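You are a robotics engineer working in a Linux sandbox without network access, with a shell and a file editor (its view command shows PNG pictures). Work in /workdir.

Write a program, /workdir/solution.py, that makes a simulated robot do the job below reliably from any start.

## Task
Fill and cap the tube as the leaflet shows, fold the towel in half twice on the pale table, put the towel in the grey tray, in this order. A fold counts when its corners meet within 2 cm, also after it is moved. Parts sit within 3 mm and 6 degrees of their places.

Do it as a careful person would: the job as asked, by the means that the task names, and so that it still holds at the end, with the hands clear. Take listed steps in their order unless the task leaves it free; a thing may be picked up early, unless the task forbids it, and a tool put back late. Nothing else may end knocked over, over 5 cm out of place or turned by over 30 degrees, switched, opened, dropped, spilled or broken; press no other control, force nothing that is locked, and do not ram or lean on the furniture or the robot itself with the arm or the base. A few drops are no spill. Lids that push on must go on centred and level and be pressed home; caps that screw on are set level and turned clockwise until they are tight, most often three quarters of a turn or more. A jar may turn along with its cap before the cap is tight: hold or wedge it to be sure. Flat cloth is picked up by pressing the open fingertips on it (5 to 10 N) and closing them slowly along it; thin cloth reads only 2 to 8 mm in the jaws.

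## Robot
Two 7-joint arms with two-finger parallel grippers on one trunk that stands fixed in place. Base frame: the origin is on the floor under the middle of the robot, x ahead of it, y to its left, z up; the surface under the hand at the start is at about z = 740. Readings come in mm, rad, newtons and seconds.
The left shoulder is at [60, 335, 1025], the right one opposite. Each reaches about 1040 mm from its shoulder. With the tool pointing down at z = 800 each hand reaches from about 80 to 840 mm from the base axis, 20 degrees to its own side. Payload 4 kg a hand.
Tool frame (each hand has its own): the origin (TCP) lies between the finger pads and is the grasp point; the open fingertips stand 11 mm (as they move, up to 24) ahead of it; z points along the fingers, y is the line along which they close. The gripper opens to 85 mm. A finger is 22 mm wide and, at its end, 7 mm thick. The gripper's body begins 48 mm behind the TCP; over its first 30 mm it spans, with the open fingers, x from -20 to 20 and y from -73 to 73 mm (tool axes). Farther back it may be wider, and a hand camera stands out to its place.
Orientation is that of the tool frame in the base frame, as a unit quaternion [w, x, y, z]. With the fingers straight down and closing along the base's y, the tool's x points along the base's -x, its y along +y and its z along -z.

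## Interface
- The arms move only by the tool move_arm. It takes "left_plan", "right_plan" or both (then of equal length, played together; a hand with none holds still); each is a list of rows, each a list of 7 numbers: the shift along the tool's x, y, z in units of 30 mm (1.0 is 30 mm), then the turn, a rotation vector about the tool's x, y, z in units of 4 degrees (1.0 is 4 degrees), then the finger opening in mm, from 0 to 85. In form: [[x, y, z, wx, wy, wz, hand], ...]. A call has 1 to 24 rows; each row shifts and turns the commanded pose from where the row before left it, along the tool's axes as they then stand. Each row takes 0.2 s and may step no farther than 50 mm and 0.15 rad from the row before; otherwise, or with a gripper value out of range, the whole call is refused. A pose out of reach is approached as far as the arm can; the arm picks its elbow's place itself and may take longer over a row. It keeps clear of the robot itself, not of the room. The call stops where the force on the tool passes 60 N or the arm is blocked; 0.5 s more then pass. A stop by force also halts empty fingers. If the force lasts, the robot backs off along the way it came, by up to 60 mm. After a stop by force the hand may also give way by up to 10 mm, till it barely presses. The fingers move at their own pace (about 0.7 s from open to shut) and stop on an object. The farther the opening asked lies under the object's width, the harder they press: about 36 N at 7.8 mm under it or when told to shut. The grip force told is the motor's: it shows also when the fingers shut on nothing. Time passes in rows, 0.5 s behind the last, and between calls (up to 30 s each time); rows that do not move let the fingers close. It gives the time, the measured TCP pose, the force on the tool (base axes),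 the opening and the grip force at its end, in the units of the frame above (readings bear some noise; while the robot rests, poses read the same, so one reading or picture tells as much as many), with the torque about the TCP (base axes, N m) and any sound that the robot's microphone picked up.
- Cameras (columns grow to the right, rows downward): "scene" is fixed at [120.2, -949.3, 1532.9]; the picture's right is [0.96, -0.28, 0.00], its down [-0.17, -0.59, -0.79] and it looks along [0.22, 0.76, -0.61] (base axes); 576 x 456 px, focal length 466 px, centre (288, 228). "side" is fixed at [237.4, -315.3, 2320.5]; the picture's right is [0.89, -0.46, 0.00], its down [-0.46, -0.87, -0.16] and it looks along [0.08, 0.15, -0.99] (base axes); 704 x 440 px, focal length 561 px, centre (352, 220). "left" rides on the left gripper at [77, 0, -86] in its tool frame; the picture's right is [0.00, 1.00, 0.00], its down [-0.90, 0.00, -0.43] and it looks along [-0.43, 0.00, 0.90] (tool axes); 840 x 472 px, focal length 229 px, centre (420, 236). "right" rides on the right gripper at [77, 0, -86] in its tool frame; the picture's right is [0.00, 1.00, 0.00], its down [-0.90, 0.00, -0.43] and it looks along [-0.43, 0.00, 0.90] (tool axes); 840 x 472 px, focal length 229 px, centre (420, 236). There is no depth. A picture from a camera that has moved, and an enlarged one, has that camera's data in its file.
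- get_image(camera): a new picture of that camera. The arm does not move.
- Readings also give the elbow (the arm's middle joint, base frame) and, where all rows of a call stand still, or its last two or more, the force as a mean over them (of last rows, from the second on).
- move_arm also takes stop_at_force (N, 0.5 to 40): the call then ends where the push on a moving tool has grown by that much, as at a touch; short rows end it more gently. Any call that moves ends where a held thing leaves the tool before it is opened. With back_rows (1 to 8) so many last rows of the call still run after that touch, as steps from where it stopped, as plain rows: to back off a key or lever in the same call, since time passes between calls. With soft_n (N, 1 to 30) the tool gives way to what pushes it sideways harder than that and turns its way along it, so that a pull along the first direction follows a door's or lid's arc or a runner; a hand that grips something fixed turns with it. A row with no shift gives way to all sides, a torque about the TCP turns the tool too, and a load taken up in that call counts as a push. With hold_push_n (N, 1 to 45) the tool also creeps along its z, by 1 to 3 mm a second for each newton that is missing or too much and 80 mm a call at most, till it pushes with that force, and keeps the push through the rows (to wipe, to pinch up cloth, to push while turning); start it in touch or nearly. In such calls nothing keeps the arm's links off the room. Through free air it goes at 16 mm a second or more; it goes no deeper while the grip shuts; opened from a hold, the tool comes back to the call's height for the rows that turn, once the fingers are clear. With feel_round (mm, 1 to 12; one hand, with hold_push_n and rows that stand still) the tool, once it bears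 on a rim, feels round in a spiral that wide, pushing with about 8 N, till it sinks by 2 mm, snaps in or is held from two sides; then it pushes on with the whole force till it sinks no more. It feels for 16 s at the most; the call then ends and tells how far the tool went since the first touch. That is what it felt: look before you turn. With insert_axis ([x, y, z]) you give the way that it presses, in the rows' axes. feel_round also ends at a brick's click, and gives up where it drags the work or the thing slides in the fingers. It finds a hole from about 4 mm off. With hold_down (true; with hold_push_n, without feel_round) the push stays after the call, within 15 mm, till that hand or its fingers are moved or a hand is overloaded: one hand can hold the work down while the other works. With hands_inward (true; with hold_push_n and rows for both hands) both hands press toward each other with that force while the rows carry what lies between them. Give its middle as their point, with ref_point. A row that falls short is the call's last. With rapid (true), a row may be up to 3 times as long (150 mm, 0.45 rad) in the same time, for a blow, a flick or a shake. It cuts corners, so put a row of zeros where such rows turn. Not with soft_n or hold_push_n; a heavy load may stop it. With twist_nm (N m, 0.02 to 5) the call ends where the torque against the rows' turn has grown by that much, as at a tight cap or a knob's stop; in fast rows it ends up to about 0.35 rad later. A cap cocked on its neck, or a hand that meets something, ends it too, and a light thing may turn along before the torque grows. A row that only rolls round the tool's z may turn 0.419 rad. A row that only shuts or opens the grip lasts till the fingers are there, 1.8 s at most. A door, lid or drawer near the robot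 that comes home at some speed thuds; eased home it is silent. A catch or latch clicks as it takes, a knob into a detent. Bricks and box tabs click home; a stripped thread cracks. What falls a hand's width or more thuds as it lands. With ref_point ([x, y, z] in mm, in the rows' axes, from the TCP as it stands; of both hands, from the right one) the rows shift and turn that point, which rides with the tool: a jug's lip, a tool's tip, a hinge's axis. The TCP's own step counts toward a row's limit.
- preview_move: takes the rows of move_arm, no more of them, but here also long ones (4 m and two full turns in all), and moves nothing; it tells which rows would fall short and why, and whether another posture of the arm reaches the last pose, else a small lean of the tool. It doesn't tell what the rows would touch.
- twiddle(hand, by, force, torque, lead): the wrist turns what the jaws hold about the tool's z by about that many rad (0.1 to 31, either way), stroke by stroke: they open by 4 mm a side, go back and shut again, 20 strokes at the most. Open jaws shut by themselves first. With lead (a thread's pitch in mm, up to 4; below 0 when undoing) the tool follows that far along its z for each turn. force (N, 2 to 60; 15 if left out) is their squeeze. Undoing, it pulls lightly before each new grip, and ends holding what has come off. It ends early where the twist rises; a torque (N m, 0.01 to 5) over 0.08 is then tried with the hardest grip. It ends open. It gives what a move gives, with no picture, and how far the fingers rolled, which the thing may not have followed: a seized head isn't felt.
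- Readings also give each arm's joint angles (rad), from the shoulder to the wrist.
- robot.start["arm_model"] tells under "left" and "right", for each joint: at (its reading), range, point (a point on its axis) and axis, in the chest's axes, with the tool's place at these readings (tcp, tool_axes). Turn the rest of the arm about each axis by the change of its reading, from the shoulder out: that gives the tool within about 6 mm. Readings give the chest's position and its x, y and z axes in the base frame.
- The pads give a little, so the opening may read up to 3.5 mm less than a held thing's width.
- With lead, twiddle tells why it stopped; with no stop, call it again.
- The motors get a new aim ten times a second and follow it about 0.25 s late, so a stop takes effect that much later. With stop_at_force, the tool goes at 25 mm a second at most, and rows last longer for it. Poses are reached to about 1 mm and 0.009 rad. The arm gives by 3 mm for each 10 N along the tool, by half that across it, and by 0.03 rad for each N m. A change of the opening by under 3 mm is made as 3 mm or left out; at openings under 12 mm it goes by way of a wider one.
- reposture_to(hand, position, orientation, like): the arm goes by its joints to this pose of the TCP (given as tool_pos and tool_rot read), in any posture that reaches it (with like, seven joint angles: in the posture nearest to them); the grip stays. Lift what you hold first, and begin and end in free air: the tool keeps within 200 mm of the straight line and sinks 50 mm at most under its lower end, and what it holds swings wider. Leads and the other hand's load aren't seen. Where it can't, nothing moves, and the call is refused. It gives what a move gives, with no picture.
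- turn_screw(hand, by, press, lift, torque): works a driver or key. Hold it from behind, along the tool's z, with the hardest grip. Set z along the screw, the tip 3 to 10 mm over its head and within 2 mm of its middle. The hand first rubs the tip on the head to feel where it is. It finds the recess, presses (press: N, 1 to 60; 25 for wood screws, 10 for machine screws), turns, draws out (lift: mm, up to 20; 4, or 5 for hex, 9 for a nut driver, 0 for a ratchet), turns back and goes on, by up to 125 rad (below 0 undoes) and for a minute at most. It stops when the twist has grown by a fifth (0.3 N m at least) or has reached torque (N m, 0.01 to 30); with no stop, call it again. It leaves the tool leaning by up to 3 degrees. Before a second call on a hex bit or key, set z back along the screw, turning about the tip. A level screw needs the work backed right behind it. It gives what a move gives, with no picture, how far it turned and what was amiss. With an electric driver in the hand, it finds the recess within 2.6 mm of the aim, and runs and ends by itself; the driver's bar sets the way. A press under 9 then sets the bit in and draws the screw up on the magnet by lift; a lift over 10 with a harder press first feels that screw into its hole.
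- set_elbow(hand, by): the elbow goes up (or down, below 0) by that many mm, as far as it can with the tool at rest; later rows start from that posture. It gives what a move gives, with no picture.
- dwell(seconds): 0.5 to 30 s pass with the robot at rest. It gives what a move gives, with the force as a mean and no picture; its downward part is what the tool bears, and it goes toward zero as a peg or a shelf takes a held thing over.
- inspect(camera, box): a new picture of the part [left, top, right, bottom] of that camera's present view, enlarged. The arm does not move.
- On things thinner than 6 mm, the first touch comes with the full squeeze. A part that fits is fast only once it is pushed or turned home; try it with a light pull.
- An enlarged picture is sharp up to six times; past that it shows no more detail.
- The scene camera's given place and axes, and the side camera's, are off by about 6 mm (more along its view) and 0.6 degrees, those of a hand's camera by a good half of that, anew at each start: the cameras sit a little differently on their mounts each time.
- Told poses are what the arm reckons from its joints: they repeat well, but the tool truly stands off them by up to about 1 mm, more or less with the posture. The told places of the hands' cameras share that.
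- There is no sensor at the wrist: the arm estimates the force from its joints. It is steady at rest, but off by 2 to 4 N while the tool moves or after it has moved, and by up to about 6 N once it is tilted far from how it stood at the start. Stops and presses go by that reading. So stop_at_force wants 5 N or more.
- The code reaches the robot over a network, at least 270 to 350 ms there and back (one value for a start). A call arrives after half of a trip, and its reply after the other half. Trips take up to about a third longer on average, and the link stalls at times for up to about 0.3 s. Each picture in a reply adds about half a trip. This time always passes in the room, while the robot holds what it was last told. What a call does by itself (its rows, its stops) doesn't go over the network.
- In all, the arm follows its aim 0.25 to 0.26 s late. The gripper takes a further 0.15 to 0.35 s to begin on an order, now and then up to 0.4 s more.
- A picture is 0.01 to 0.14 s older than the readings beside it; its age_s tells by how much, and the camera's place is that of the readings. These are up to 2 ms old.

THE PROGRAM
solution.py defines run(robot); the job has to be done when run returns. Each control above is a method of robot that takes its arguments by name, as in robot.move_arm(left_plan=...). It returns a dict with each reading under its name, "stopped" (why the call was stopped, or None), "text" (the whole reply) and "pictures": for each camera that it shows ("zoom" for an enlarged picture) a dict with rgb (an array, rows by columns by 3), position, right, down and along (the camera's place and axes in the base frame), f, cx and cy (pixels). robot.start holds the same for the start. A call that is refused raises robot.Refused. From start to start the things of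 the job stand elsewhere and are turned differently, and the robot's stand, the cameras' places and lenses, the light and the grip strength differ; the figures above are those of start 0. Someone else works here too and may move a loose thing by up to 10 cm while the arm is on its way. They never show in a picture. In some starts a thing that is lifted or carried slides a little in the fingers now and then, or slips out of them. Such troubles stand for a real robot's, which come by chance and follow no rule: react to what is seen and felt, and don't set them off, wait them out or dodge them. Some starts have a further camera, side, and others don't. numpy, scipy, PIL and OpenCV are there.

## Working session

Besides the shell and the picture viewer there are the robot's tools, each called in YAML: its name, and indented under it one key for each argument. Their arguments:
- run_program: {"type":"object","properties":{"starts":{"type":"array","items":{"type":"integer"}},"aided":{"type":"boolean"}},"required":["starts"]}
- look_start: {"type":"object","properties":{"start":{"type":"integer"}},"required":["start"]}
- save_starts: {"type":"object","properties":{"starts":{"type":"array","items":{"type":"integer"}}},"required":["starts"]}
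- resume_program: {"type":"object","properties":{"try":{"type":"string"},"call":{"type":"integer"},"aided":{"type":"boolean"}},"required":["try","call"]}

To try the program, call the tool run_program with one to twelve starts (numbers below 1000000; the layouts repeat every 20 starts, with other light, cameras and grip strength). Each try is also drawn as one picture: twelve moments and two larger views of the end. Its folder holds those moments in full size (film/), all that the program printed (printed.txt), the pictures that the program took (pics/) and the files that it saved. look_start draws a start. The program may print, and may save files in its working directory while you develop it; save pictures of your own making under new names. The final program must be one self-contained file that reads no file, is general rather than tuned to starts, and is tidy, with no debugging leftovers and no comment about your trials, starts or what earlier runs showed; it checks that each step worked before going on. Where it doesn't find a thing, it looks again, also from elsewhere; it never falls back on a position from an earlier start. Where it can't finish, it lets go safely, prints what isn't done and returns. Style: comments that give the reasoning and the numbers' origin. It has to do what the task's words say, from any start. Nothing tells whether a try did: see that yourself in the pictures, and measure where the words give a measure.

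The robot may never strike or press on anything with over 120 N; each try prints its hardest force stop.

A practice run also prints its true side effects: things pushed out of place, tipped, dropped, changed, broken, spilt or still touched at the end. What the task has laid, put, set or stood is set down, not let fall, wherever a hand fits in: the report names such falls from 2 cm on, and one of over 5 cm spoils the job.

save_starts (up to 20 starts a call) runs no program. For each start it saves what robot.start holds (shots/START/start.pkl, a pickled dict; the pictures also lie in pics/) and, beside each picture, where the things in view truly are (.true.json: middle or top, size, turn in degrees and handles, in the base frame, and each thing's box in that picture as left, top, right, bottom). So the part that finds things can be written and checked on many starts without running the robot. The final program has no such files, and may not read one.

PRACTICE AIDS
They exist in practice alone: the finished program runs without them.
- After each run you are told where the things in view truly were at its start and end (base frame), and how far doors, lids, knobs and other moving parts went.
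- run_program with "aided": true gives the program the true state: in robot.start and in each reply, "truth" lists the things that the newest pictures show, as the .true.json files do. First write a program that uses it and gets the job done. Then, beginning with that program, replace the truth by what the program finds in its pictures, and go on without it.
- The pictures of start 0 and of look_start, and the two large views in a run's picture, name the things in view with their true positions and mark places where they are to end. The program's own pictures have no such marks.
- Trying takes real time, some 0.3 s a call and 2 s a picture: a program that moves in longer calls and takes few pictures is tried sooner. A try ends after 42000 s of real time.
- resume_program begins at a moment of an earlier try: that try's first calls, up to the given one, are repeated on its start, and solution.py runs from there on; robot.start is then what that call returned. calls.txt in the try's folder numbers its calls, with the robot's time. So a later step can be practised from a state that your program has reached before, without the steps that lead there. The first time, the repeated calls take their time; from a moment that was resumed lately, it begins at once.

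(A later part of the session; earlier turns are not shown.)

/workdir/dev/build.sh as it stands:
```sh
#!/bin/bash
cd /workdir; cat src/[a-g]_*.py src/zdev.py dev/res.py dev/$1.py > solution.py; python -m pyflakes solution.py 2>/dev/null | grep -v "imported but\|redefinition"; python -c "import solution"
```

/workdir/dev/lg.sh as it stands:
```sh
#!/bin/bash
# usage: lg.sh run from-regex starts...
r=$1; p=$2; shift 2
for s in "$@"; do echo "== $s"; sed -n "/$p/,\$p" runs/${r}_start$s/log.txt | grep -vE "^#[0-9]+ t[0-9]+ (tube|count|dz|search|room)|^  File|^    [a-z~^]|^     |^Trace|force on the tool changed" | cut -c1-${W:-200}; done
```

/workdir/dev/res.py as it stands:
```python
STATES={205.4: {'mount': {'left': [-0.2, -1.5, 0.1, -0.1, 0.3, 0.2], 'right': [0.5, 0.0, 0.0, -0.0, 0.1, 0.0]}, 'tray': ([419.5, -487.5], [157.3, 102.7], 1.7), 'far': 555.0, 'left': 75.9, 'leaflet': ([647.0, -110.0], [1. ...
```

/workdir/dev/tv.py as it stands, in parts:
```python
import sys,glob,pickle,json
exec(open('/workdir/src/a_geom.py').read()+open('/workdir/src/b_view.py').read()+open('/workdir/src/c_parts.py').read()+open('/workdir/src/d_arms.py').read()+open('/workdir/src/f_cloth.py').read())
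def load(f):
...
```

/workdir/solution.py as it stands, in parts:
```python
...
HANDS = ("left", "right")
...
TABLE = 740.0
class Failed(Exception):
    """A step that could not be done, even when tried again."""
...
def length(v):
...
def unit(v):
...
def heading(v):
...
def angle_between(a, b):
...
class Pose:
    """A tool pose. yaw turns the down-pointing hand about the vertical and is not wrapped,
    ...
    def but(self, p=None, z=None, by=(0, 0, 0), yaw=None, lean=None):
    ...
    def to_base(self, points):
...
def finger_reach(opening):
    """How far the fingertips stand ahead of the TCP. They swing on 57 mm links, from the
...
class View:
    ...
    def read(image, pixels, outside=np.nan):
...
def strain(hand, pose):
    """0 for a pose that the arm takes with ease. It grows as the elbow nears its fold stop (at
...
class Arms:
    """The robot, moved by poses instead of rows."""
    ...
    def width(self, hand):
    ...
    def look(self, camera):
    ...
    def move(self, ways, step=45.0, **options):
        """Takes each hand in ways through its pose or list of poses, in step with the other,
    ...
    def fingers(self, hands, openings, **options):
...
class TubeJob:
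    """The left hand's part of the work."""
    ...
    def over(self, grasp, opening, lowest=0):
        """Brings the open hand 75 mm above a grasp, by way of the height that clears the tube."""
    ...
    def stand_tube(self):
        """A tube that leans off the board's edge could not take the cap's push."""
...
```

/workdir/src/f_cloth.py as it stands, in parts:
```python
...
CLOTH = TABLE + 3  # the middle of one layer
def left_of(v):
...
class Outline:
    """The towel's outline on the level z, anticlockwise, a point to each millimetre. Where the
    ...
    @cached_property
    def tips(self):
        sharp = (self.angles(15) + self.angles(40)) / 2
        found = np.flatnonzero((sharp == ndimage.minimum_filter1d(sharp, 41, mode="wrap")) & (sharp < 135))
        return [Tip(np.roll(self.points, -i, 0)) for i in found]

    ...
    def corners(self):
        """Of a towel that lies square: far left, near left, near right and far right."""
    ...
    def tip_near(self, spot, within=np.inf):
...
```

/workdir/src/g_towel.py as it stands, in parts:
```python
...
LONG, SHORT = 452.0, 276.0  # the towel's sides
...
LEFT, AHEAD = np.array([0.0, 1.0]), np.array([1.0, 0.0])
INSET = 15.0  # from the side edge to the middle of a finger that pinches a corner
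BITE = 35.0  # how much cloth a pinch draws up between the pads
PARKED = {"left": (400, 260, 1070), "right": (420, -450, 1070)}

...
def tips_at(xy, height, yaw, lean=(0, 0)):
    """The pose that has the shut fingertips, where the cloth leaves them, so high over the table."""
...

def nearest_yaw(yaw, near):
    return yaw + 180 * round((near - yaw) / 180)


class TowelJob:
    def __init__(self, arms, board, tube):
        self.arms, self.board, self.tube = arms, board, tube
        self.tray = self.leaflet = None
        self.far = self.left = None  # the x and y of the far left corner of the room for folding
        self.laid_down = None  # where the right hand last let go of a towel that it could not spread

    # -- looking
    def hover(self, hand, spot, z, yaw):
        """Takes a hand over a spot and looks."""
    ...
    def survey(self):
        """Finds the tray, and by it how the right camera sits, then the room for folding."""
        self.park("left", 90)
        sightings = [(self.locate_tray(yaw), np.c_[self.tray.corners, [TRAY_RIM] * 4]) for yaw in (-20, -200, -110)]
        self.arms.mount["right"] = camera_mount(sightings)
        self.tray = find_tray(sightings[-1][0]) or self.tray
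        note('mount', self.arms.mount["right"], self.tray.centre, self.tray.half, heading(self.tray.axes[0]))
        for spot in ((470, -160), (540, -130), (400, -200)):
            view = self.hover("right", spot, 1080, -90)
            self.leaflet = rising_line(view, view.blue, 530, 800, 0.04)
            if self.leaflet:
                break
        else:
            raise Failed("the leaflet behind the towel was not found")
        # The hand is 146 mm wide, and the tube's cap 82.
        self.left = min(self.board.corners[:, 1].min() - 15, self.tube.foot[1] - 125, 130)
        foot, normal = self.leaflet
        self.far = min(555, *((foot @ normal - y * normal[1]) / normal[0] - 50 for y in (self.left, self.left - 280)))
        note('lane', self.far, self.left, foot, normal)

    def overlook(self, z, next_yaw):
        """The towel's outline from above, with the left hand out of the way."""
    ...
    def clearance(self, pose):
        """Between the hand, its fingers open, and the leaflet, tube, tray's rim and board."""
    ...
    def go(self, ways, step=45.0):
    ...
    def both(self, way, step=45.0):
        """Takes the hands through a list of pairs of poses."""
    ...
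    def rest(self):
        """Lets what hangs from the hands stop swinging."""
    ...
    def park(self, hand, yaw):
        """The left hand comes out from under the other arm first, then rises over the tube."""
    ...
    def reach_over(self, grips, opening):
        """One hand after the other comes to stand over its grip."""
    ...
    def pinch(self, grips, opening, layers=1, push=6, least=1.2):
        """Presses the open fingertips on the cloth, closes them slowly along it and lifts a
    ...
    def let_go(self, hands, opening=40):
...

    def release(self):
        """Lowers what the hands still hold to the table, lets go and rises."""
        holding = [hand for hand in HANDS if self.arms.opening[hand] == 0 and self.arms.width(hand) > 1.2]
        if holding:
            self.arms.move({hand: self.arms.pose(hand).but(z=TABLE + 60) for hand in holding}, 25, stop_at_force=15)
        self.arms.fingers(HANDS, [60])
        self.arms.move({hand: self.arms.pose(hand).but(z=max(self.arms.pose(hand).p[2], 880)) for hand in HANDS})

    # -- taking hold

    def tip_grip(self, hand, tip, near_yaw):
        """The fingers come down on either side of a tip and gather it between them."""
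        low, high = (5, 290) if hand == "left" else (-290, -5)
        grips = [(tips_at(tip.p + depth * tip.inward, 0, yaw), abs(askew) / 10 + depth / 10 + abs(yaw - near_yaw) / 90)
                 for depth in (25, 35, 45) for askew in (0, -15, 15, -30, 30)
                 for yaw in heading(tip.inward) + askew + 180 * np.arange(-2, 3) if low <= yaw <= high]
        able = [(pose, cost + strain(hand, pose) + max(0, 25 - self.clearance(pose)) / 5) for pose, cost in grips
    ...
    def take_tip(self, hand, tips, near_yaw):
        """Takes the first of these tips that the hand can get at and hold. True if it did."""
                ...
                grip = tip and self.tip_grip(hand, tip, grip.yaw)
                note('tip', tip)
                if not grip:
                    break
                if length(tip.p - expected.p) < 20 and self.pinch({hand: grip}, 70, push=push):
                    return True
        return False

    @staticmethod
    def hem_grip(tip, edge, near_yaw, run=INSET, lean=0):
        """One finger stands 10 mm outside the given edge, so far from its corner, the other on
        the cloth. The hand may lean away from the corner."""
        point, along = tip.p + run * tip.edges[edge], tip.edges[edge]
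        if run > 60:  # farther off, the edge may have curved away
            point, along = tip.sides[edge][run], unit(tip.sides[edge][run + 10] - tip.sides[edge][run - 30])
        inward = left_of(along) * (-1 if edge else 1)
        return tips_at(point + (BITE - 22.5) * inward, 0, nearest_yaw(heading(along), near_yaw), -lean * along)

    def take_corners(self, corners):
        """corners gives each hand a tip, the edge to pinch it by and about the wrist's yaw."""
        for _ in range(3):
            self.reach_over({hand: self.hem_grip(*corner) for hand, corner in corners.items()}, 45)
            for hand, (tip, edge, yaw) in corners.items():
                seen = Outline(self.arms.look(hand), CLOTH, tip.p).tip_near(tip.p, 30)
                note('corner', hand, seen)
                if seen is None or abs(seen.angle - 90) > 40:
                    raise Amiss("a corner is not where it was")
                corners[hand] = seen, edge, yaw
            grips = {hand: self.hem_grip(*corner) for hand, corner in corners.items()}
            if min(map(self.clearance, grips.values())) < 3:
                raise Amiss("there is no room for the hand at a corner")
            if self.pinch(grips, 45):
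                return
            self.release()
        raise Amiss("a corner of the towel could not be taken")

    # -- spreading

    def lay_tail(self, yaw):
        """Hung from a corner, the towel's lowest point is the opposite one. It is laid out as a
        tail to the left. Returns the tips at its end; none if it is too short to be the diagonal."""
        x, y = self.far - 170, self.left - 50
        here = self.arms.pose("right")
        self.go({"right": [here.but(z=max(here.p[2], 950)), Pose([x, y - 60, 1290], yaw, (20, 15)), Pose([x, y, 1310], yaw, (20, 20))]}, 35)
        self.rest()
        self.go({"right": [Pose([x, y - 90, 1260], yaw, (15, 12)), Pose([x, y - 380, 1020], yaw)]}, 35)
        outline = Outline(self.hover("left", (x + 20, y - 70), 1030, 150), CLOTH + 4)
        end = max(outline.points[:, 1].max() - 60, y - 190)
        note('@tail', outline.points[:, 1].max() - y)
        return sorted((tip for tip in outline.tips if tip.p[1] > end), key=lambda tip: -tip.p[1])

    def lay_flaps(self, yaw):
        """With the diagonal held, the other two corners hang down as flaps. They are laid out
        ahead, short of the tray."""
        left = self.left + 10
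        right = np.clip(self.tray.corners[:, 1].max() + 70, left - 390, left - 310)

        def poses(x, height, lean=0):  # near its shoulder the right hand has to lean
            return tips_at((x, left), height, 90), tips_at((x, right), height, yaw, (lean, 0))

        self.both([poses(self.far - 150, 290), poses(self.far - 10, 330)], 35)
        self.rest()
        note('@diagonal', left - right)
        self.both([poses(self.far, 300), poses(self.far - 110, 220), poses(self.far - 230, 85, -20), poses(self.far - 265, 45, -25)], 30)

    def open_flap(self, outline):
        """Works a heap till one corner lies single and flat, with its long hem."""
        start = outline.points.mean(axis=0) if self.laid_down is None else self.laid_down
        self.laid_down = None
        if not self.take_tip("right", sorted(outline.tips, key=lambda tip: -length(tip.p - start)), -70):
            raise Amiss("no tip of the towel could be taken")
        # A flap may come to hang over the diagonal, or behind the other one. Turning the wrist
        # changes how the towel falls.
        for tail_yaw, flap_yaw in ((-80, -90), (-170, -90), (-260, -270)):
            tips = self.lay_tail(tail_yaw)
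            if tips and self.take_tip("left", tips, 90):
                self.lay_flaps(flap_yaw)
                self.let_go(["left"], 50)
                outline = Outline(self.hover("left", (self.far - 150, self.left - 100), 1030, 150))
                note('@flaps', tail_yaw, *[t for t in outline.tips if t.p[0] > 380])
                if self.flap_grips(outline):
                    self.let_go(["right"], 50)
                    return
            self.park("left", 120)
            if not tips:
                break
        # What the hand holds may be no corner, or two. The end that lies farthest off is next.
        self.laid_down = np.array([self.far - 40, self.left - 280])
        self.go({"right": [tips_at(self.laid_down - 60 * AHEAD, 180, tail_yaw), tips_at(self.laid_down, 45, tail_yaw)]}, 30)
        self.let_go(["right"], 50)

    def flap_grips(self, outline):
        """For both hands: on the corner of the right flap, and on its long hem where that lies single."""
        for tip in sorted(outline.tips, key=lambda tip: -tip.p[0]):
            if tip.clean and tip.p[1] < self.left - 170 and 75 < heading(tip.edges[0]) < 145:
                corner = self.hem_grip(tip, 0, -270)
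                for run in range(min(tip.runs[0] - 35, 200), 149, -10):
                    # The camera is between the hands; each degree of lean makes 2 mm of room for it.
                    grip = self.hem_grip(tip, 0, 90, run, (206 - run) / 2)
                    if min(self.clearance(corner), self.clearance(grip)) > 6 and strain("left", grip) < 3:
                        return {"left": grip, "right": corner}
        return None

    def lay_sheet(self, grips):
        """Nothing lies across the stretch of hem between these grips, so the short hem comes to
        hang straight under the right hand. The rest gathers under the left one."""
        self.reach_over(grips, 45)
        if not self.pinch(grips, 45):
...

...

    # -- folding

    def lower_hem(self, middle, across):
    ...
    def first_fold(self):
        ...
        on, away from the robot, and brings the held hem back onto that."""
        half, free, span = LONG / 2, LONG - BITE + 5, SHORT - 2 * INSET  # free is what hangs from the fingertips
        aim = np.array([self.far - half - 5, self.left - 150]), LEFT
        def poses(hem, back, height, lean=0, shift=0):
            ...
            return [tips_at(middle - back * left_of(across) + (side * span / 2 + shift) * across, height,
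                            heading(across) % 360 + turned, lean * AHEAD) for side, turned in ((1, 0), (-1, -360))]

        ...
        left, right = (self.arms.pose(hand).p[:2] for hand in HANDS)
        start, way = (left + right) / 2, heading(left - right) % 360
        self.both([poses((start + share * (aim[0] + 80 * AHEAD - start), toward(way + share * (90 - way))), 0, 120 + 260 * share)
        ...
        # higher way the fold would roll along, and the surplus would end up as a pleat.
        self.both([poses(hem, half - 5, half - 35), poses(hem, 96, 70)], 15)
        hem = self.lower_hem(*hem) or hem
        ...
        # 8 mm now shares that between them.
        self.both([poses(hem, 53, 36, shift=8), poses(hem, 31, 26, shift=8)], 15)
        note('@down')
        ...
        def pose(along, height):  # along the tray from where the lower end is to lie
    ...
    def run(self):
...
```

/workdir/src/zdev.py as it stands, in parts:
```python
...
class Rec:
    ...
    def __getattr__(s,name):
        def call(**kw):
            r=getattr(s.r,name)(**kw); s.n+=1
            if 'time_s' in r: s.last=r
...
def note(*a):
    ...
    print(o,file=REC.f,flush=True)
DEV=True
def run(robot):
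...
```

```bash
cd /workdir; cp src/g_towel.py dev/g_towel_v032.py; python - <<'E'
s=open('src/g_towel.py').read()
a=s.index('    @staticmethod\n    def hem_grip'); b=s.index('    # -- folding\n')
new='''    @staticmethod
    def hem_grip(hand, tip, edge, near_yaw):
        """Next to a corner, one finger stands 10 mm outside the given edge, the other on the
        cloth. Far from its shoulder the hand leans along the edge."""
        along = tip.edges[edge]
        point = tip.p + INSET * along + (BITE - 22.5) * left_of(along) * (-1 if edge else 1)
        grips = [tips_at(point, 0, nearest_yaw(heading(along), near_yaw), lean * along) for lean in (0, 6, 12, 18)]
        return min(grips, key=lambda grip: strain(hand, grip) + length(grip.lean) / 12)

    def take_corners(self, corners):
        """corners gives each hand a tip, the edge to pinch it by and about the wrist's yaw. True
        if the hands then hold corners: a fold may look like one, but reads thicker in the jaws."""
        for _ in range(3):
            self.reach_over({hand: self.hem_grip(hand, *corner) for hand, corner in corners.items()}, 45)
            for hand, (tip, edge, yaw) in corners.items():
                seen = Outline(self.arms.look(hand), CLOTH, tip.p).tip_near(tip.p, 30)
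                note('@corner', hand, seen)
                if seen is None or abs(seen.angle - 90) > 30:
                    return False
                corners[hand] = seen, edge, yaw
            grips = {hand: self.hem_grip(hand, *corner) for hand, corner in corners.items()}
            if min(map(self.clearance, grips.values())) < 3:
                return False
            held = self.pinch(grips, 45)
            thick = max(map(self.arms.width, grips)) > ONE_LAYER
            if held and not thick:
                return True
            self.put_back(list(grips))
            if thick:
                break
        return False

    # -- spreading

    def lay_tail(self, yaw):
        """Hangs the towel from the right hand and lays its lower half out as a tail to the left.
        Returns the outline."""
        x, y = self.far - 150, self.left - 50
        self.park("left", 150)
        here = self.arms.pose("right")
        self.go({"right": [here.but(z=max(here.p[2], 950)), Pose([x, y - 60, 1290], yaw, (20, 15)), Pose([x, y, 1310], yaw, (20, 20))]}, 35)
        self.rest()
        self.go({"right": [Pose([x, y - 90, 1260], yaw, (15, 12)), Pose([x, y - 380, 1020], yaw)]}, 35)
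        return Outline(self.hover("left", (x, y - 70), 1030, 150))

    def take_side_corner(self, outline):
        """A corner beside the tail with one edge leading to the right hand is the end of the long
        hem. The left hand takes it. Returns which way along x the cloth lay from it, or None."""
        right = self.arms.pose("right")
        ends = [(length(right.p[:2] - tip.p), angle_between(tip.edges[edge], right.p[:2] - tip.p), tip, edge)
                for tip in outline.tips for edge in (0, 1) if tip.clean]
        note('@tail', right.yaw, *[f for e in ends if e[1] < 60 for f in (e[2], 'd%d a%d e%d' % (e[0], e[1], e[3]))])
        for distance, askew, tip, edge in sorted(ends, key=lambda end: end[:2]):
            grip = self.hem_grip("left", tip, edge, 90)
            if 130 < distance < 280 and askew < 45 and strain("left", grip) < 2 and self.clearance(grip) > 6:
                self.go({"right": right.but(by=(0, -60, -45))}, 25)  # makes room without a pull on the hem
                return (-1 if edge else 1) if self.take_corners({"left": (tip, edge, 90)}) else None
        return None

    def stretch_hem(self, side):
        """Lifts the long hem between the hands and draws it out. Returns their distance, or None
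        if that is not the hem's."""
        left, right = (self.arms.pose(hand) for hand in HANDS)
        x, y = self.far - 150, self.left - 40
        # First the rest of the towel is lifted off the hem, and its wing turned toward the left.
        yaw = np.clip(right.yaw - 90 * side, -290, -10)
        self.both([(tips_at(left.p, 100, left.yaw), eased("right", (x + 50 * side, left.p[1] - 210), 360, (right.yaw + yaw) / 2)),
                   (eased("left", (x, y), 340, 90), eased("right", (x, y - 330), 340, yaw))], 35)
        note('@lifted', *HANDS)
        self.arms.move({"right": eased("right", (x, y - 450), 340, yaw)}, 10, stop_at_force=6)
        span = length(np.subtract(*(self.arms.pose(hand).to_base([0, 0, finger_reach(4)]) for hand in HANDS)))
        note('@taut', span, self.arms.now['stopped'], self.arms.now['right_force'], self.arms.now['left_force'])
        return span - 20

    def lay_sheet(self, side, span):
        """Lays the towel out by its long hem so that it trails on the side where it lay when the
        left hand took it; the other way that corner would roll over. The short hem hangs straight
        under the left hand. True if it has landed flat, and then the hands have let go."""
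        free, yaw = SHORT - BITE + 5, self.arms.pose("right").yaw
        landing = np.array([self.limit - SHORT / 2 - 5 + side * SHORT / 2, self.left - 40])

        def poses(along, height):  # the right hand is over the tray
            spot = landing - side * along * AHEAD
            return eased("left", spot, height, 90), eased("right", spot - span * LEFT, max(height, 65), yaw)

        for _ in range(2):
            self.both([poses(80, 340), poses(-25, free + 25)], 30)
            self.rest()
            note('@hanging')
            self.both([poses(0, free), poses(60, free - 18), poses(free - 75, 110)], 25)
            corner = Outline(self.arms.look("left"), CLOTH, landing).tip_near(landing + INSET * LEFT, 60)
            note('@sheet', side, landing, corner)
            if corner and corner.clean:
                self.both([poses(free - 15, 45), poses(free + 10, 24)], 20)
                self.let_go(HANDS, 50)
                return True
        self.both([poses(free - 100, 130)], 30)
        self.put_back(["left"])
        return False

    @staticmethod
    def short_hem(outline):
        """What take_corners needs for the short hem at the towel's left end, or None. A pleat in it
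        does no harm, as the hands will draw it out."""
        ends = [tip for tip in outline.tips if abs(tip.angle - 90) < 30 and tip.inward[1] < 0]
        for far in ends:
            for near in ends:
                along = unit(near.p - far.p)
                if SHORT - 70 < far.p[0] - near.p[0] < SHORT + 15 and min(along @ far.edges[0], -along @ near.edges[1]) > 0.75:
                    return {"left": (far, 0, 0), "right": (near, 1, -180)}
        return None

    def spread(self):
        """From any heap to both hands on the corners of a short hem."""
        start = None
        for attempt in range(ATTEMPTS):
            try:
                outline = self.overlook(CLOTH + 7, 150)
                start = outline.points.mean(axis=0) if start is None else start
                # A corner juts out farthest from a heap. Of a towel that was laid out, it lies flat.
                tips = sorted(outline.tips, key=lambda tip: -length(tip.p - start) - 100 * (tip.clean and self.handled))
                note('@heap', *tips[:3])
                start, self.handled = None, True
                if not self.take_tip("right", tips, -70):
                    continue
                # How the wrist is turned decides whether the corner falls beside, on or under the tail.
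                for yaw in YAWS:
                    side = self.take_side_corner(self.lay_tail(yaw))
                    if side and self.lay_sheet(side, self.stretch_hem(side)):
                        outline = self.overlook(CLOTH, 10)
                        note('@laid', *outline.tips)
                        hem = self.short_hem(outline)
                        if hem and self.take_corners(hem):
                            return
                        break
                else:  # what the hand holds may be no corner; the end that lies farthest off is next
                    start = np.array([self.far - 60, self.left - 300])
                    self.park("left", 150)
                    self.go({"right": [tips_at(start - 60 * AHEAD, 180, yaw), tips_at(start, 45, yaw)]}, 30)
            except Amiss as trouble:
                note('@amiss', trouble)
            self.release()
        raise Failed("the towel could not be spread")

'''
s=s[:a]+new+s[b:]
s=s.replace('''def nearest_yaw(''','''def eased(hand, xy, height, yaw):
    """The same, leaning ahead or back where the arm would be cramped or overstretched."""
    poses = [tips_at(xy, height, yaw, (lean, 0)) for lean in range(-24, 25, 6)]
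    return min(poses, key=lambda pose: strain(hand, pose) + length(pose.lean) / 30)


def nearest_yaw(''')
s=s.replace('''PARKED = {''','''ONE_LAYER = 5.1  # the most that a pinch of one layer reads
PARKED = {''')
s=s.replace('''        self.laid_down = None  # where the right hand last let go of a towel that it could not spread
''','''        self.limit = None  # how far out the towel may lie, for the leaflet's sake
        self.handled = False
''')
s=s.replace('''        self.far = min(555, *((foot @ normal - y * normal[1]) / normal[0] - 50 for y in (self.left, self.left - 280)))
''','''        self.limit = min(585, *((foot @ normal - y * normal[1]) / normal[0] - 50 for y in (self.left, self.left - 280)))
        self.far = min(555, self.limit)  # the left hand has to reach the folded towel's right edge
''')
a=s.index('    def release(self):'); b=s.index('    # -- taking hold')
s=s[:a]+'''    def put_back(self, hands):
        """Lowers what these hands still hold to the table, lets go and rises."""
        holding = [hand for hand in hands if self.arms.opening[hand] == 0 and self.arms.width(hand) > 1.2]
        if holding:
            self.arms.move({hand: self.arms.pose(hand).but(z=TABLE + 50) for hand in holding}, 25, stop_at_force=15)
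        self.arms.fingers(hands, [60])
        self.arms.move({hand: self.arms.pose(hand).but(z=max(self.arms.pose(hand).p[2], 880)) for hand in hands})

'''+s[b:]
s=s.replace('self.release()','self.put_back(HANDS)')
s=s.replace('''heading(across) % 360 + turned, lean * AHEAD) for side, turned in ((1, 0), (-1, -360))]''','''heading(across) + 90 * side - 90, lean * AHEAD) for side in (1, -1)]''')
s=s.replace("heading(left - right) % 360","heading(left - right)")
s=s.replace("LONG - BITE + 5, SHORT - 2 * INSET  #","LONG - BITE + 5, SHORT - 2 * INSET + 3  #")
s=s.replace('''        self.both([poses(hem, half - 5, half - 35), poses(hem, 96, 70)], 15)''','''        self.both([poses(hem, half - 5, half - 35, shift=3), poses(hem, 96, 70, shift=10)], 15)''')
s=s.replace("poses(hem, 53, 36, shift=8), poses(hem, 31, 26, shift=8)","poses(hem, 57, 36, shift=12), poses(hem, 36, 26, shift=12)")
open('src/g_towel.py','w').write(s)
s=open('src/f_cloth.py').read()
s=s.replace('''    def tips(self):
        sharp''','''    def tips(self):
        if len(self.points) < 100:  # a speck, or nothing at all
            return []
        sharp''')
open('src/f_cloth.py','w').write(s)
E
cat > dev/x33.py <<'E'
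def job(robot):
    global ROUNDS,ATTEMPTS,YAWS
    ROUNDS=1; ATTEMPTS=1; YAWS=(-70,-250,-115,-205)
    arms=Arms(robot)
    arms.go("right", Pose([400, -400, 1080], -10))
    tj=TubeJob(arms); tj.survey(); tj.stand_tube()
    TowelJob(arms,tj.board,tj.tube).run()
E
sed -i 's/^            r=getattr(s.r,name)(\*\*kw); s.n+=1/            if s.last["time_s"]>LIMIT[0]: raise SystemError("time limit")\n            r=getattr(s.r,name)(**kw); s.n+=1/; s/^DEV=True/DEV=True; LIMIT=[420]/' src/zdev.py; dev/build.sh x33; grep -n "LIMIT" src/zdev.py | cut -c1-100
cat > /tmp/chk.py <<'E'
import sys; sys.path.insert(0,'/workdir')
from solution import *
for far,left in ((508,-8),(555,130),(555,-20)):
  limit=585 if far==555 else far
  for side in (1,-1):
    free=246; landing=np.array([limit-143+side*138,left-40])
    for along,h in ((80,340),(-25,271),(171,110),(256,24)):
        spot=landing-side*along*AHEAD
        a,b=eased('left',spot,h,90),eased('right',spot-395*LEFT,max(h,65),-160)
        print(far,left,side,along,a.p.round(),a.lean,round(strain('left',a),1),b.p.round(),b.lean,round(strain('right',b),1))
E
python /tmp/chk.py
```

```text
9:            if s.last["time_s"]>LIMIT[0]: raise SystemError("time limit")
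51:DEV=True; LIMIT=[420]
508 -8 1 80 [ 423.  -48. 1104.] [0. 0.] 0.0 [ 423. -443. 1104.] [0. 0.] 0.0
508 -8 1 -25 [ 528.  -48. 1035.] [0. 0.] 0.0 [ 528. -443. 1035.] [0. 0.] 0.0
508 -8 1 171 [332. -48. 874.] [0. 0.] 0.0 [ 332. -443.  874.] [0. 0.] 0.0
508 -8 1 256 [247. -48. 788.] [0. 0.] 0.0 [ 252. -443.  829.] [-12.   0.] 0.0
508 -8 -1 80 [ 307.  -48. 1104.] [0. 0.] 0.0 [ 312. -443. 1104.] [-12.   0.] 0.2
508 -8 -1 -25 [ 202.  -48. 1035.] [0. 0.] 0.0 [ 212. -443. 1033.] [-24.   0.] 0.3
508 -8 -1 171 [398. -48. 874.] [0. 0.] 0.0 [ 398. -443.  874.] [0. 0.] 0.0
508 -8 -1 256 [483. -48. 788.] [0. 0.] 0.0 [ 483. -443.  829.] [0. 0.] 0.0
555 130 1 80 [ 500.   90. 1104.] [0. 0.] 0.0 [ 500. -305. 1104.] [0. 0.] 0.0
555 130 1 -25 [ 605.   90. 1035.] [0. 0.] 0.0 [ 605. -305. 1035.] [0. 0.] 0.0
555 130 1 171 [409.  90. 874.] [0. 0.] 0.0 [ 409. -305.  874.] [0. 0.] 0.0
555 130 1 256 [324.  90. 788.] [0. 0.] 0.0 [ 324. -305.  829.] [0. 0.] 0.0
555 130 -1 80 [ 384.   90. 1104.] [0. 0.] 0.0 [ 387. -305. 1104.] [-6.  0.] 0.0
555 130 -1 -25 [ 279.   90. 1035.] [0. 0.] 0.1 [ 286. -305. 1034.] [-18.   0.] 0.1
555 130 -1 171 [475.  90. 874.] [0. 0.] 0.0 [ 475. -305.  874.] [0. 0.] 0.0
555 130 -1 256 [560.  90. 788.] [0. 0.] 0.0 [ 560. -305.  829.] [0. 0.] 0.0
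555 -20 1 80 [ 497.  -60. 1104.] [6. 0.] 0.0 [ 500. -455. 1104.] [0. 0.] 0.0
555 -20 1 -25 [ 598.  -60. 1034.] [18.  0.] 0.0 [ 605. -455. 1035.] [0. 0.] 0.0
555 -20 1 171 [409. -60. 874.] [0. 0.] 0.0 [ 409. -455.  874.] [0. 0.] 0.0
555 -20 1 256 [324. -60. 788.] [0. 0.] 0.0 [ 324. -455.  829.] [0. 0.] 0.0
555 -20 -1 80 [ 384.  -60. 1104.] [0. 0.] 0.0 [ 384. -455. 1104.] [0. 0.] 0.0
555 -20 -1 -25 [ 279.  -60. 1035.] [0. 0.] 0.0 [ 286. -455. 1034.] [-18.   0.] 0.0
555 -20 -1 171 [475. -60. 874.] [0. 0.] 0.0 [ 475. -455.  874.] [0. 0.] 0.0
555 -20 -1 256 [560. -60. 788.] [0. 0.] 0.0 [ 560. -455.  829.] [0. 0.] 0.0
```

run_program:
  starts: [43,54]
  aided: true

```text
start 43: the program ran to its end; ended at 409 s after 167 calls; force stops 0; side effects: none; picture: runs/033_start43/film.png
truly, at the start (base frame, mm): clear tube middle [545.0, 127.0, 837.0], turned -50.0 degrees; practice shuttle middle [357.0, 282.0, 790.0], turned 83.0 degrees; practice shuttle middle [486.0, 328.0, 787.0], turned -88.0 degrees; practice shuttle middle [556.0, 256.0, 790.0], turned 83.0 degrees; practice shuttle middle [443.0, 168.0, 790.0], turned 83.0 degrees; pull cap middle [340.0, 181.0, 761.0], turned 83.0 degrees; towel middle [452.0, -79.0, 762.0], its own corners [[365.0, -63.0, 743.0], [446.0, -25.0, 744.0], [437.0, 15.0, 770.0], [530.0, -229.0, 764.0]], 26% lying open; pale table top [665.0, -125.0, 740.0], turned -90.0 degrees; grey tray top [427.0, -510.0, 744.0], turned 88.0 degrees; shuttle board middle [450.0, 217.0, 746.0], turned -97.0 degrees
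truly, at the end (base frame, mm): clear tube middle [545.0, 127.0, 837.0], turned -50.0 degrees; practice shuttle middle [357.0, 282.0, 790.0], turned 83.0 degrees; practice shuttle middle [486.0, 328.0, 787.0], turned -88.0 degrees; practice shuttle middle [556.0, 256.0, 790.0], turned 83.0 degrees; practice shuttle middle [443.0, 168.0, 790.0], turned 83.0 degrees; pull cap middle [340.0, 181.0, 761.0], turned 83.0 degrees; towel middle [435.0, -507.0, 756.0], its own corners [[329.0, -458.0, 759.0], [325.0, -433.0, 750.0], [320.0, -444.0, 747.0], [313.0, -471.0, 762.0]], 28% lying open; pale table top [665.0, -125.0, 740.0], turned -90.0 degrees; grey tray top [427.0, -510.0, 744.0], turned 88.0 degrees; grey tray middle [427.0, -510.0, 755.0], turned -92.0 degrees; shuttle board middle [450.0, 217.0, 746.0], turned -97.0 degrees; red t-shirt middle [717.0, -694.0, 772.0], its own corners (two of the hem, then the upper outer ends) [[796.0, -689.0, 741.0], [724.0, -698.0, 741.0], [668.0, -596.0, 741.0], [772.0, -771.0, 741.0]], the middle of its top edge [634.0, -672.0, 745.0], 21% lying open

start 54: the program ran to its end; ended at 317 s after 143 calls; force stops 0; side effects: none; picture: runs/033_start54/film.png
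truly, at the start (base frame, mm): clear tube middle [449.0, 117.0, 835.0], turned 77.0 degrees; practice shuttle middle [269.0, 289.0, 790.0], turned 89.0 degrees; practice shuttle middle [356.0, 329.0, 790.0], turned 60.0 degrees; practice shuttle middle [465.0, 318.0, 790.0], turned -156.0 degrees; practice shuttle middle [359.0, 235.0, 790.0], turned -160.0 degrees; pull cap middle [264.0, 187.0, 761.0], turned 89.0 degrees; towel middle [480.0, -131.0, 762.0], its own corners [[391.0, -133.0, 743.0], [465.0, -79.0, 743.0], [443.0, -48.0, 774.0], [597.0, -256.0, 751.0]], 25% lying open; pale table top [615.0, -125.0, 740.0], turned -90.0 degrees; grey tray top [387.0, -486.0, 744.0], turned 90.0 degrees; shuttle board middle [368.0, 235.0, 746.0], turned -91.0 degrees
truly, at the end (base frame, mm): clear tube middle [450.0, 183.0, 837.0], turned 77.0 degrees; practice shuttle middle [269.0, 289.0, 790.0], turned 89.0 degrees; practice shuttle middle [356.0, 329.0, 790.0], turned 60.0 degrees; practice shuttle middle [465.0, 318.0, 790.0], turned -156.0 degrees; practice shuttle middle [359.0, 235.0, 790.0], turned -160.0 degrees; pull cap middle [264.0, 187.0, 761.0], turned 89.0 degrees; towel middle [386.0, -485.0, 756.0], its own corners [[290.0, -412.0, 759.0], [271.0, -434.0, 753.0], [270.0, -453.0, 763.0], [268.0, -423.0, 747.0]], 27% lying open; pale table top [615.0, -125.0, 740.0], turned -90.0 degrees; grey tray top [387.0, -486.0, 744.0], turned 90.0 degrees; grey tray middle [387.0, -486.0, 755.0], turned -90.0 degrees; shuttle board middle [368.0, 235.0, 746.0], turned -91.0 degrees; red t-shirt middle [667.0, -694.0, 772.0], its own corners (two of the hem, then the upper outer ends) [[746.0, -689.0, 741.0], [674.0, -698.0, 741.0], [618.0, -596.0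, 741.0], [722.0, -771.0, 741.0]], the middle of its top edge [584.0, -672.0, 745.0], 21% lying open
```

```bash
cd /workdir; W=210 dev/lg.sh 033 lane 43 54
```

```text
== 43
#22 t44 lane 555 1.9 [ 735. -110.] [ 1.  -0.1]
#24 t45 @heap <532,-231 a51 r98/115> <487,27 a120 r73/93> <429,20 a144 r61/70> | 365,-63,0 446,-25,1 437,15,27 530,-229,21
#26 t50 tip <536,-234 a52 r104/121>
#31 t65 @pinched right | 365,-63,0 446,-25,1 437,15,27 523,-217,31 | r 521,-215,-3 w3.2/24
#37 t82 @tail -69.8 <238,-688 a75 r108/613 C> d310 a49 e0 <238,-688 a75 r108/613 C> d310 a26 e1 | 437,-281,0 348,-114,10 354,-334,47 407,-430,287
#44 t104 @tail -250.0 <265,-682 a75 r73/401 C> d290 a52 e0 <265,-682 a75 r73/401 C> d290 a23 e1 <331,-672 a109 r69/72 C> d255 a6 e0 <508,-263 a102 r93/99 C> d194 a12 e1 <343,-222 a90 r105/88 C> d215 a25 e0 | 34
#47 t111 @corner left <506,-246 a72 r77/99> | 340,-223,0 433,-213,1 453,-477,4 407,-488,243
#52 t128 @pinched left | 359,-218,0 451,-217,1 455,-477,4 407,-488,243 | l 492,-253,5 w4.8/24
#54 t134 @lifted left right | 393,-35,196 431,-29,250 508,-332,127 406,-367,373 | l 404,-39,337 w4.8/24 r 405,-368,338 w2.5/24
#55 t139 @taut 449.7 None [-0.2, 2.0, -0.1] [-0.6, -1.3, 0.2] | 394,-96,216 404,-27,248 486,-421,125 406,-488,371
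#57 t144 @hanging | 274,-79,137 292,-25,180 379,-403,53 288,-467,302 | l 279,-38,268 w4.8/24 r 285,-467,268 w2.5/24
#59 t148 @sheet -1 [304.  -38.1] None | 416,-82,0 500,-25,21 515,-379,0 476,-467,140
#61 t155 @hanging | 275,-79,137 297,-25,180 369,-404,51 287,-467,302 | l 280,-37,267 w4.8/24 r 284,-468,267 w2.5/24
#63 t159 @sheet -1 [304.  -38.1] None | 420,-84,0 502,-27,22 506,-382,0 475,-468,142
#73 t188 @tail -115.3 | 409,-265,0 441,-99,0 479,-314,56 406,-425,287
#79 t205 @tail -205.1 <375,-220 a92 r95/67 C> d211 a0 e0 | 373,-220,0 430,-214,0 453,-489,41 409,-431,289
#82 t211 @corner left <374,-219 a91 r84/62 C> | 373,-220,0 430,-214,0 443,-507,4 409,-491,244
#85 t219 @pinched left | 387,-219,0 412,-219,-1 444,-507,4 409,-491,244 | l 391,-232,2 w4.4/25
#87 t224 @lifted left right | 405,-24,334 410,5,104 372,-436,118 404,-372,372 | l 406,-37,337 w4.4/25 r 405,-368,337 w2.1/24
#90 t233 @hanging | 605,-23,266 613,-14,31 578,-461,48 603,-407,303 | l 600,-36,268 w4.4/24 r 604,-403,268 w2.1/24
#92 t236 @sheet 1 [580.  -38.1] <559,-14 a89 r152/196 C> | 409,-26,104 556,-12,2 562,-443,4 408,-407,143
   #99 right hand out of reach, approached as far as the arm can: row 1
#100 t257 @laid <282,-398 a41 r88/174> <352,-440 a97 r155/91 C> <554,-448 a79 r97/223 C> <556,-12 a88 r293/454 C> <283,-24 a90 r436/292 C> | 284,-22,0 556,-12,2 557,-445,5 283,-450,4
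#103 t264 @corner left <559,-13 a89 r184/467 C> | 284,-22,0 556,-12,2 557,-445,5 283,-450,4
#104 t264 @corner right <283,-21 a90 r448/181 C> | 284,-22,0 556,-12,2 557,-445,5 283,-450,4
#107 t273 @pinched left right | 286,-33,0 557,-26,0 564,-440,18 288,-435,5 | l 545,-28,1 w4.4/24 r 300,-34,0 w3.6/24
#111 t284 @hanging | 295,-284,433 294,-14,433 333,-12,12 336,-286,15 | l 297,-24,435 w4.4/25 r 297,-274,434 w2.9/24
#114 t290 @landed <322,-14 a90 r220/231 C> <323,-293 a94 r253/209 C> | 581,-284,195 577,-15,193 322,-14,0 324,-292,0
#117 t295 @landed <324,-15 a91 r160/96 C> <323,-294 a94 r102/171 C> | 419,-278,66 418,-8,65 322,-14,0 324,-292,0
#118 t298 @down | 359,-278,22 360,-7,21 322,-14,0 323,-292,0 | l 361,-17,23 w4.4/25 r 359,-267,23 w2.9/24
#120 t301 @FOLD1 | 338,-275,9 327,-9,4 322,-14,0 324,-292,0
#125 t308 corners [544.4 -10.3] [326.8 -11.8] [ 326.8 -288.4] [ 548.5 -284.1] sides [217.5 276.6 221.7 273.8] box [287.8 225.7] fill 96.7
#135 t342 @pinched left right | 341,-275,22 324,-26,4 319,-31,0 335,-277,1 | l 346,-277,7 w6.5/13 r 531,-268,2 w14.1/24
#136 t343 @lifted left right | 339,-273,48 327,-29,4 322,-34,0 333,-275,27 | l 345,-275,32 w6.5/12 r 530,-270,31 w13.7/24
#138 t346 @lying left <324,-40 a96 r148/8> | 338,-181,127 327,-29,4 322,-34,0 331,-184,106
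#139 t346 @lying right <550,-22 a84 r228/151 C> | 338,-181,127 327,-29,4 322,-34,0 332,-184,106
#141 t349 @lying left <323,-40 a95 r156/8> | 342,-133,83 327,-29,4 322,-34,0 335,-136,63
#142 t349 @lying right <550,-24 a87 r143/165 C> | 342,-133,83 327,-29,4 322,-34,0 335,-136,63
#143 t352 @down | 337,-81,45 328,-23,3 323,-29,0 331,-86,25 | l 342,-83,30 w6.5/12 r 531,-73,29 w13.7/23
#145 t356 @FOLD2 | 334,-43,12 328,-23,3 323,-29,0 323,-50,25 MAX 27
#151 t368 corners [544.9 -28.4] [331.7 -27.2] [ 323.8 -170.4] [ 547.3 -155.4] sides [213.2 143.4 224.  127.1] box [229.4 150.6] fill 93.8
#155 t379 @pinched right | 344,-47,46 316,-32,18 316,-39,6 343,-56,55 | r 349,-82,6 w20.3/23
#156 t381 @lifted right | 340,-49,74 316,-34,43 317,-39,32 340,-58,84 | r 346,-84,35 w17.7/21
#158 t389 @hanging | 417,-461,300 389,-446,276 392,-448,261 417,-469,310 | l 400,260,301 w70.5/0 r 419,-496,260 w17.7/21
#159 t389 tray [ 426.1 -514.6] [158.3 107.9] -2.1
#161 t395 @over | 564,-469,241 536,-454,217 539,-456,202 564,-478,252
#162 t400 @down | 364,-463,63 339,-446,34 343,-449,19 365,-471,73 | l 400,260,301 w70.5/0 r 367,-498,24 w17.7/21
#165 t407 @TRAY | 329,-458,16 325,-433,7 320,-444,4 313,-471,19 MAX 40
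#167 t409 corners [ 533.8 -430.5] [ 326.7 -435. ] [ 327.1 -587.8] [ 555.6 -562.1] sides [207.2 152.9 230.  133.4] box [239.6 157.9] fill 92.2
#167 t409 inside [-20.5 -32.4 -22.1 -27.6]
== 54
#38 t70 lane 509.4 58.1 [ 593. -110.] [1.  0.2]
#40 t72 @heap <595,-254 a55 r102/106> <520,-42 a115 r8/78> <390,-206 a61 r101/76> | 391,-133,0 465,-79,0 443,-48,31 597,-256,8
#42 t77 tip <599,-256 a64 r8/105>
#45 t85 @pinched right | 391,-133,0 465,-79,0 457,-62,42 591,-239,4 | r 571,-233,2 w7.6/25
#51 t101 @tail -70.0 <425,-85 a83 r79/63 C> d294 a18 e1 | 323,-220,0 396,-112,0 388,-272,66 363,-391,253
#58 t122 @tail -250.0 <441,-205 a80 r81/159 C> d183 a55 e0 <441,-205 a80 r81/159 C> d183 a25 e1 | 443,-205,0 329,-219,0 289,-384,60 359,-352,253
#61 t128 @corner left <445,-210 a99 r83/172 C> | 444,-206,0 329,-219,1 282,-380,44 359,-413,208
#64 t136 @pinched left | 433,-208,0 336,-217,0 283,-373,41 359,-413,208 | l 431,-226,2 w4.3/27
#66 t142 @lifted left right | 361,37,335 342,52,99 451,-295,147 342,-313,341 | l 359,19,337 w4.3/27 r 362,-312,338 w7.3/24
#69 t151 @hanging | 205,37,267 195,38,28 287,-367,69 188,-354,274 | l 203,20,269 w4.3/28 r 213,-352,264 w7.3/24
#71 t154 @sheet -1 [228.4  18.1] <231,35 a91 r187/157 C> | 401,37,105 234,36,3 355,-339,0 382,-353,108
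   #77 right hand out of reach, approached as far as the arm can: row 1
#78 t172 @laid <281,-294 a166 r8/308> <309,-360 a106 r65/63 C> <394,-400 a119 r8/68> <505,-401 a70 r101/124> <546,-322 a58 r390/8> <515,34 a90 r290/395 C> <244,8 a92 r315/286 C> | 518,37,0 243,12,3 392,-345,0 5
#81 t181 @corner left <516,37 a90 r184/478 C> | 518,37,0 243,12,3 392,-345,0 541,-367,52
#82 t181 @corner right <243,10 a92 r292/182 C> | 518,37,0 243,12,3 392,-345,0 541,-367,52
#86 t198 @pinched left right | 516,21,5 247,-1,7 386,-345,0 547,-375,43 | l 503,21,3 w3.6/28 r 260,-1,2 w5.0/28
#90 t208 @hanging | 249,45,438 248,-230,441 229,-227,11 269,43,16 | l 251,32,435 w2.6/27 r 251,-216,435 w4.3/28
#93 t212 @landed <286,44 a93 r214/249 C> <286,-230 a90 r266/220 C> | 534,47,198 534,-229,200 286,-229,2 288,46,0
#96 t218 @landed <289,45 a92 r154/96 C> <286,-231 a91 r122/181 C> | 382,56,70 383,-220,71 286,-229,2 288,46,0
#97 t221 @down | 325,57,26 322,-219,29 286,-229,2 288,46,0 | l 325,43,23 w2.6/28 r 322,-206,24 w4.3/28
#99 t225 @FOLD1 | 314,52,18 287,-212,10 286,-229,1 288,46,0
#104 t232 corners [514.   44.6] [292.   40.2] [ 291.1 -225.5] [ 507.9 -230. ] sides [222.  265.7 216.9 274.7] box [279.2 225.5] fill 96.9
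#111 t250 @pinched left right | 309,33,17 294,-212,23 291,-214,11 286,27,0 | l 311,-214,4 w5.9/22 r 491,-214,2 w11.2/25
#112 t252 @lifted left right | 309,30,17 294,-211,53 291,-213,41 286,26,0 | l 310,-213,34 w5.3/19 r 490,-217,32 w9.9/23
#114 t255 @lying left <289,21 a100 r157/29> | 309,30,16 294,-119,131 291,-121,119 286,26,0
#115 t255 @lying right <512,30 a83 r207/160 C> | 309,30,16 294,-119,131 291,-122,119 286,26,0
#117 t258 @lying left <288,19 a100 r158/30> | 308,30,16 295,-75,87 292,-77,75 286,25,0
#118 t258 @lying right <513,30 a83 r133/167 C> | 309,30,16 295,-75,87 292,-77,75 286,25,0
#119 t261 @down | 309,30,17 292,-23,50 289,-25,37 286,25,0 | l 309,-23,30 w5.3/19 r 493,-17,28 w9.9/22
#121 t265 @FOLD2 | 306,31,14 286,13,9 289,-3,20 286,25,0 MAX 38
#127 t277 corners [508.8  23.4] [293.3  18.3] [ 291.7 -116.8] [ 511.7 -102.4] sides [215.5 135.1 220.5 125.9] box [224.3 144.7] fill 92.1
#131 t289 @pinched right | 301,31,32 292,2,44 305,-7,56 278,12,3 | r 313,-31,6 w16.8/27
#132 t290 @lifted right | 300,29,59 290,-1,75 302,-8,84 278,10,28 | r 310,-33,35 w14.9/23
#134 t298 @hanging | 375,-408,283 367,-442,304 377,-447,308 348,-428,254 | l 400,259,302 w71.0/0 r 381,-471,259 w14.9/23
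#135 t298 tray [ 386. -492.] [158. 109.] -0.0
#137 t304 @over | 519,-413,225 511,-447,246 521,-452,250 492,-433,196
#138 t308 @down | 318,-414,49 311,-449,70 321,-453,74 292,-434,20 | l 400,259,302 w71.0/0 r 326,-476,24 w14.9/23
#141 t314 @TRAY | 290,-412,16 271,-434,10 270,-453,20 268,-423,4 MAX 46
#143 t316 corners [ 493.6 -413.1] [ 273.5 -425.7] [ 277.5 -562.8] [ 499.  -536.6] sides [220.5 137.2 223.1 123.6] box [229.5 148.6] fill 90.7
#143 t316 inside [-30.1 -42.7 -27.2 -46. ]
```

```bash
cd /workdir; cat dev/crop.py; ls runs/033_start43/ | grep png | sed -n 20,50p | tr '\n' ' '; echo; ls runs/033_start54/ | grep png | sed -n 20,50p | tr '\n' ' '; python dev/crop.py /tmp/c.png 4 110 2 033_start43/116_left:2 033_start43/117_right:3 033_start43/121_left:2 033_start43/122_right:3 033_start54/095_left:3 033_start54/096_right:2 033_start54/100_left:3 033_start54/101_right:2
```

```text
"""usage: crop.py out cols half k file:corner ...  crops round a true towel corner"""
exec(open('/workdir/dev/tv.py').read())
out,cols,half,k=sys.argv[1],int(sys.argv[2]),int(sys.argv[3]),float(sys.argv[4]); ims=[]
for a in sys.argv[5:]:
    f,c=a.split(':'); f=glob.glob('/workdir/runs/'+f+'_*.pkl')[0]; p=load(f); v=View(p)
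    C=np.array([t for t in p['truth'] if t['name']=='towel'][0]['own_corners']); u=np.int32(v.pixels(C[int(c)]))
    im=cv2.copyMakeBorder(v.rgb,400,400,400,400,cv2.BORDER_CONSTANT)[u[1]+400-half:u[1]+400+half,u[0]+400-half:u[0]+400+half]
    im=cv2.resize(np.uint8(255*(im/255.)**0.8),None,fx=k,fy=k,interpolation=cv2.INTER_CUBIC)
    for i,q in enumerate((v.pixels(C)-u+half)*k): cv2.circle(im,(int(q[0]),int(q[1])),2,(255,0,0),-1); cv2.putText(im,str(i),(int(q[0])+3,int(q[1])),0,0.4,(255,255,0),1)
    cv2.putText(im,a[-16:],(2,11),0,0.4,(255,0,0),1); ims.append(im)
while len(ims)%cols: ims.append(ims[0]*0)
cv2.imwrite(out,np.vstack([np.hstack(ims[i:i+cols]) for i in range(0,len(ims),cols)])[...,::-1])
082_left.png 092_left.png 100_right.png 103_left.png 104_right.png 113_left.png 114_right.png 116_left.png 117_right.png 121_left.png 122_right.png 125_right.png 128_left.png 129_right.png 138_left.png 139_right.png 141_left.png 142_right.png 146_left.png 147_right.png 151_right.png 159_right.png 167_right.png film.png 
071_left.png 078_right.png 081_left.png 082_right.png 092_left.png 093_right.png 095_left.png 096_right.png 100_left.png 101_right.png 104_right.png 107_left.png 108_right.png 114_left.png 115_right.png 117_left.png 118_right.png 122_left.png 123_right.png 127_right.png 135_right.png 143_right.png film.png Traceback (most recent call last):
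  File "/workdir/dev/crop.py", line 5, in <module>
    f,c=a.split(':'); f=glob.glob('/workdir/runs/'+f+'_*.pkl')[0]; p=load(f); v=View(p)
                        ~~~~~~~~~~~~~~~~~~~~~~~~~~~~~~~~~~~~~~^^^
IndexError: list index out of range
```

```bash
cd /workdir; rm /tmp/c.png; python dev/crop.py /tmp/c.png 4 110 1.8 033_start43/116:1 033_start43/117:0 033_start43/121:1 033_start43/122:0 033_start54/095:0 033_start54/096:1 033_start54/100:0 033_start54/101:1
```

```text
rm: cannot remove '/tmp/c.png': No such file or directory
```

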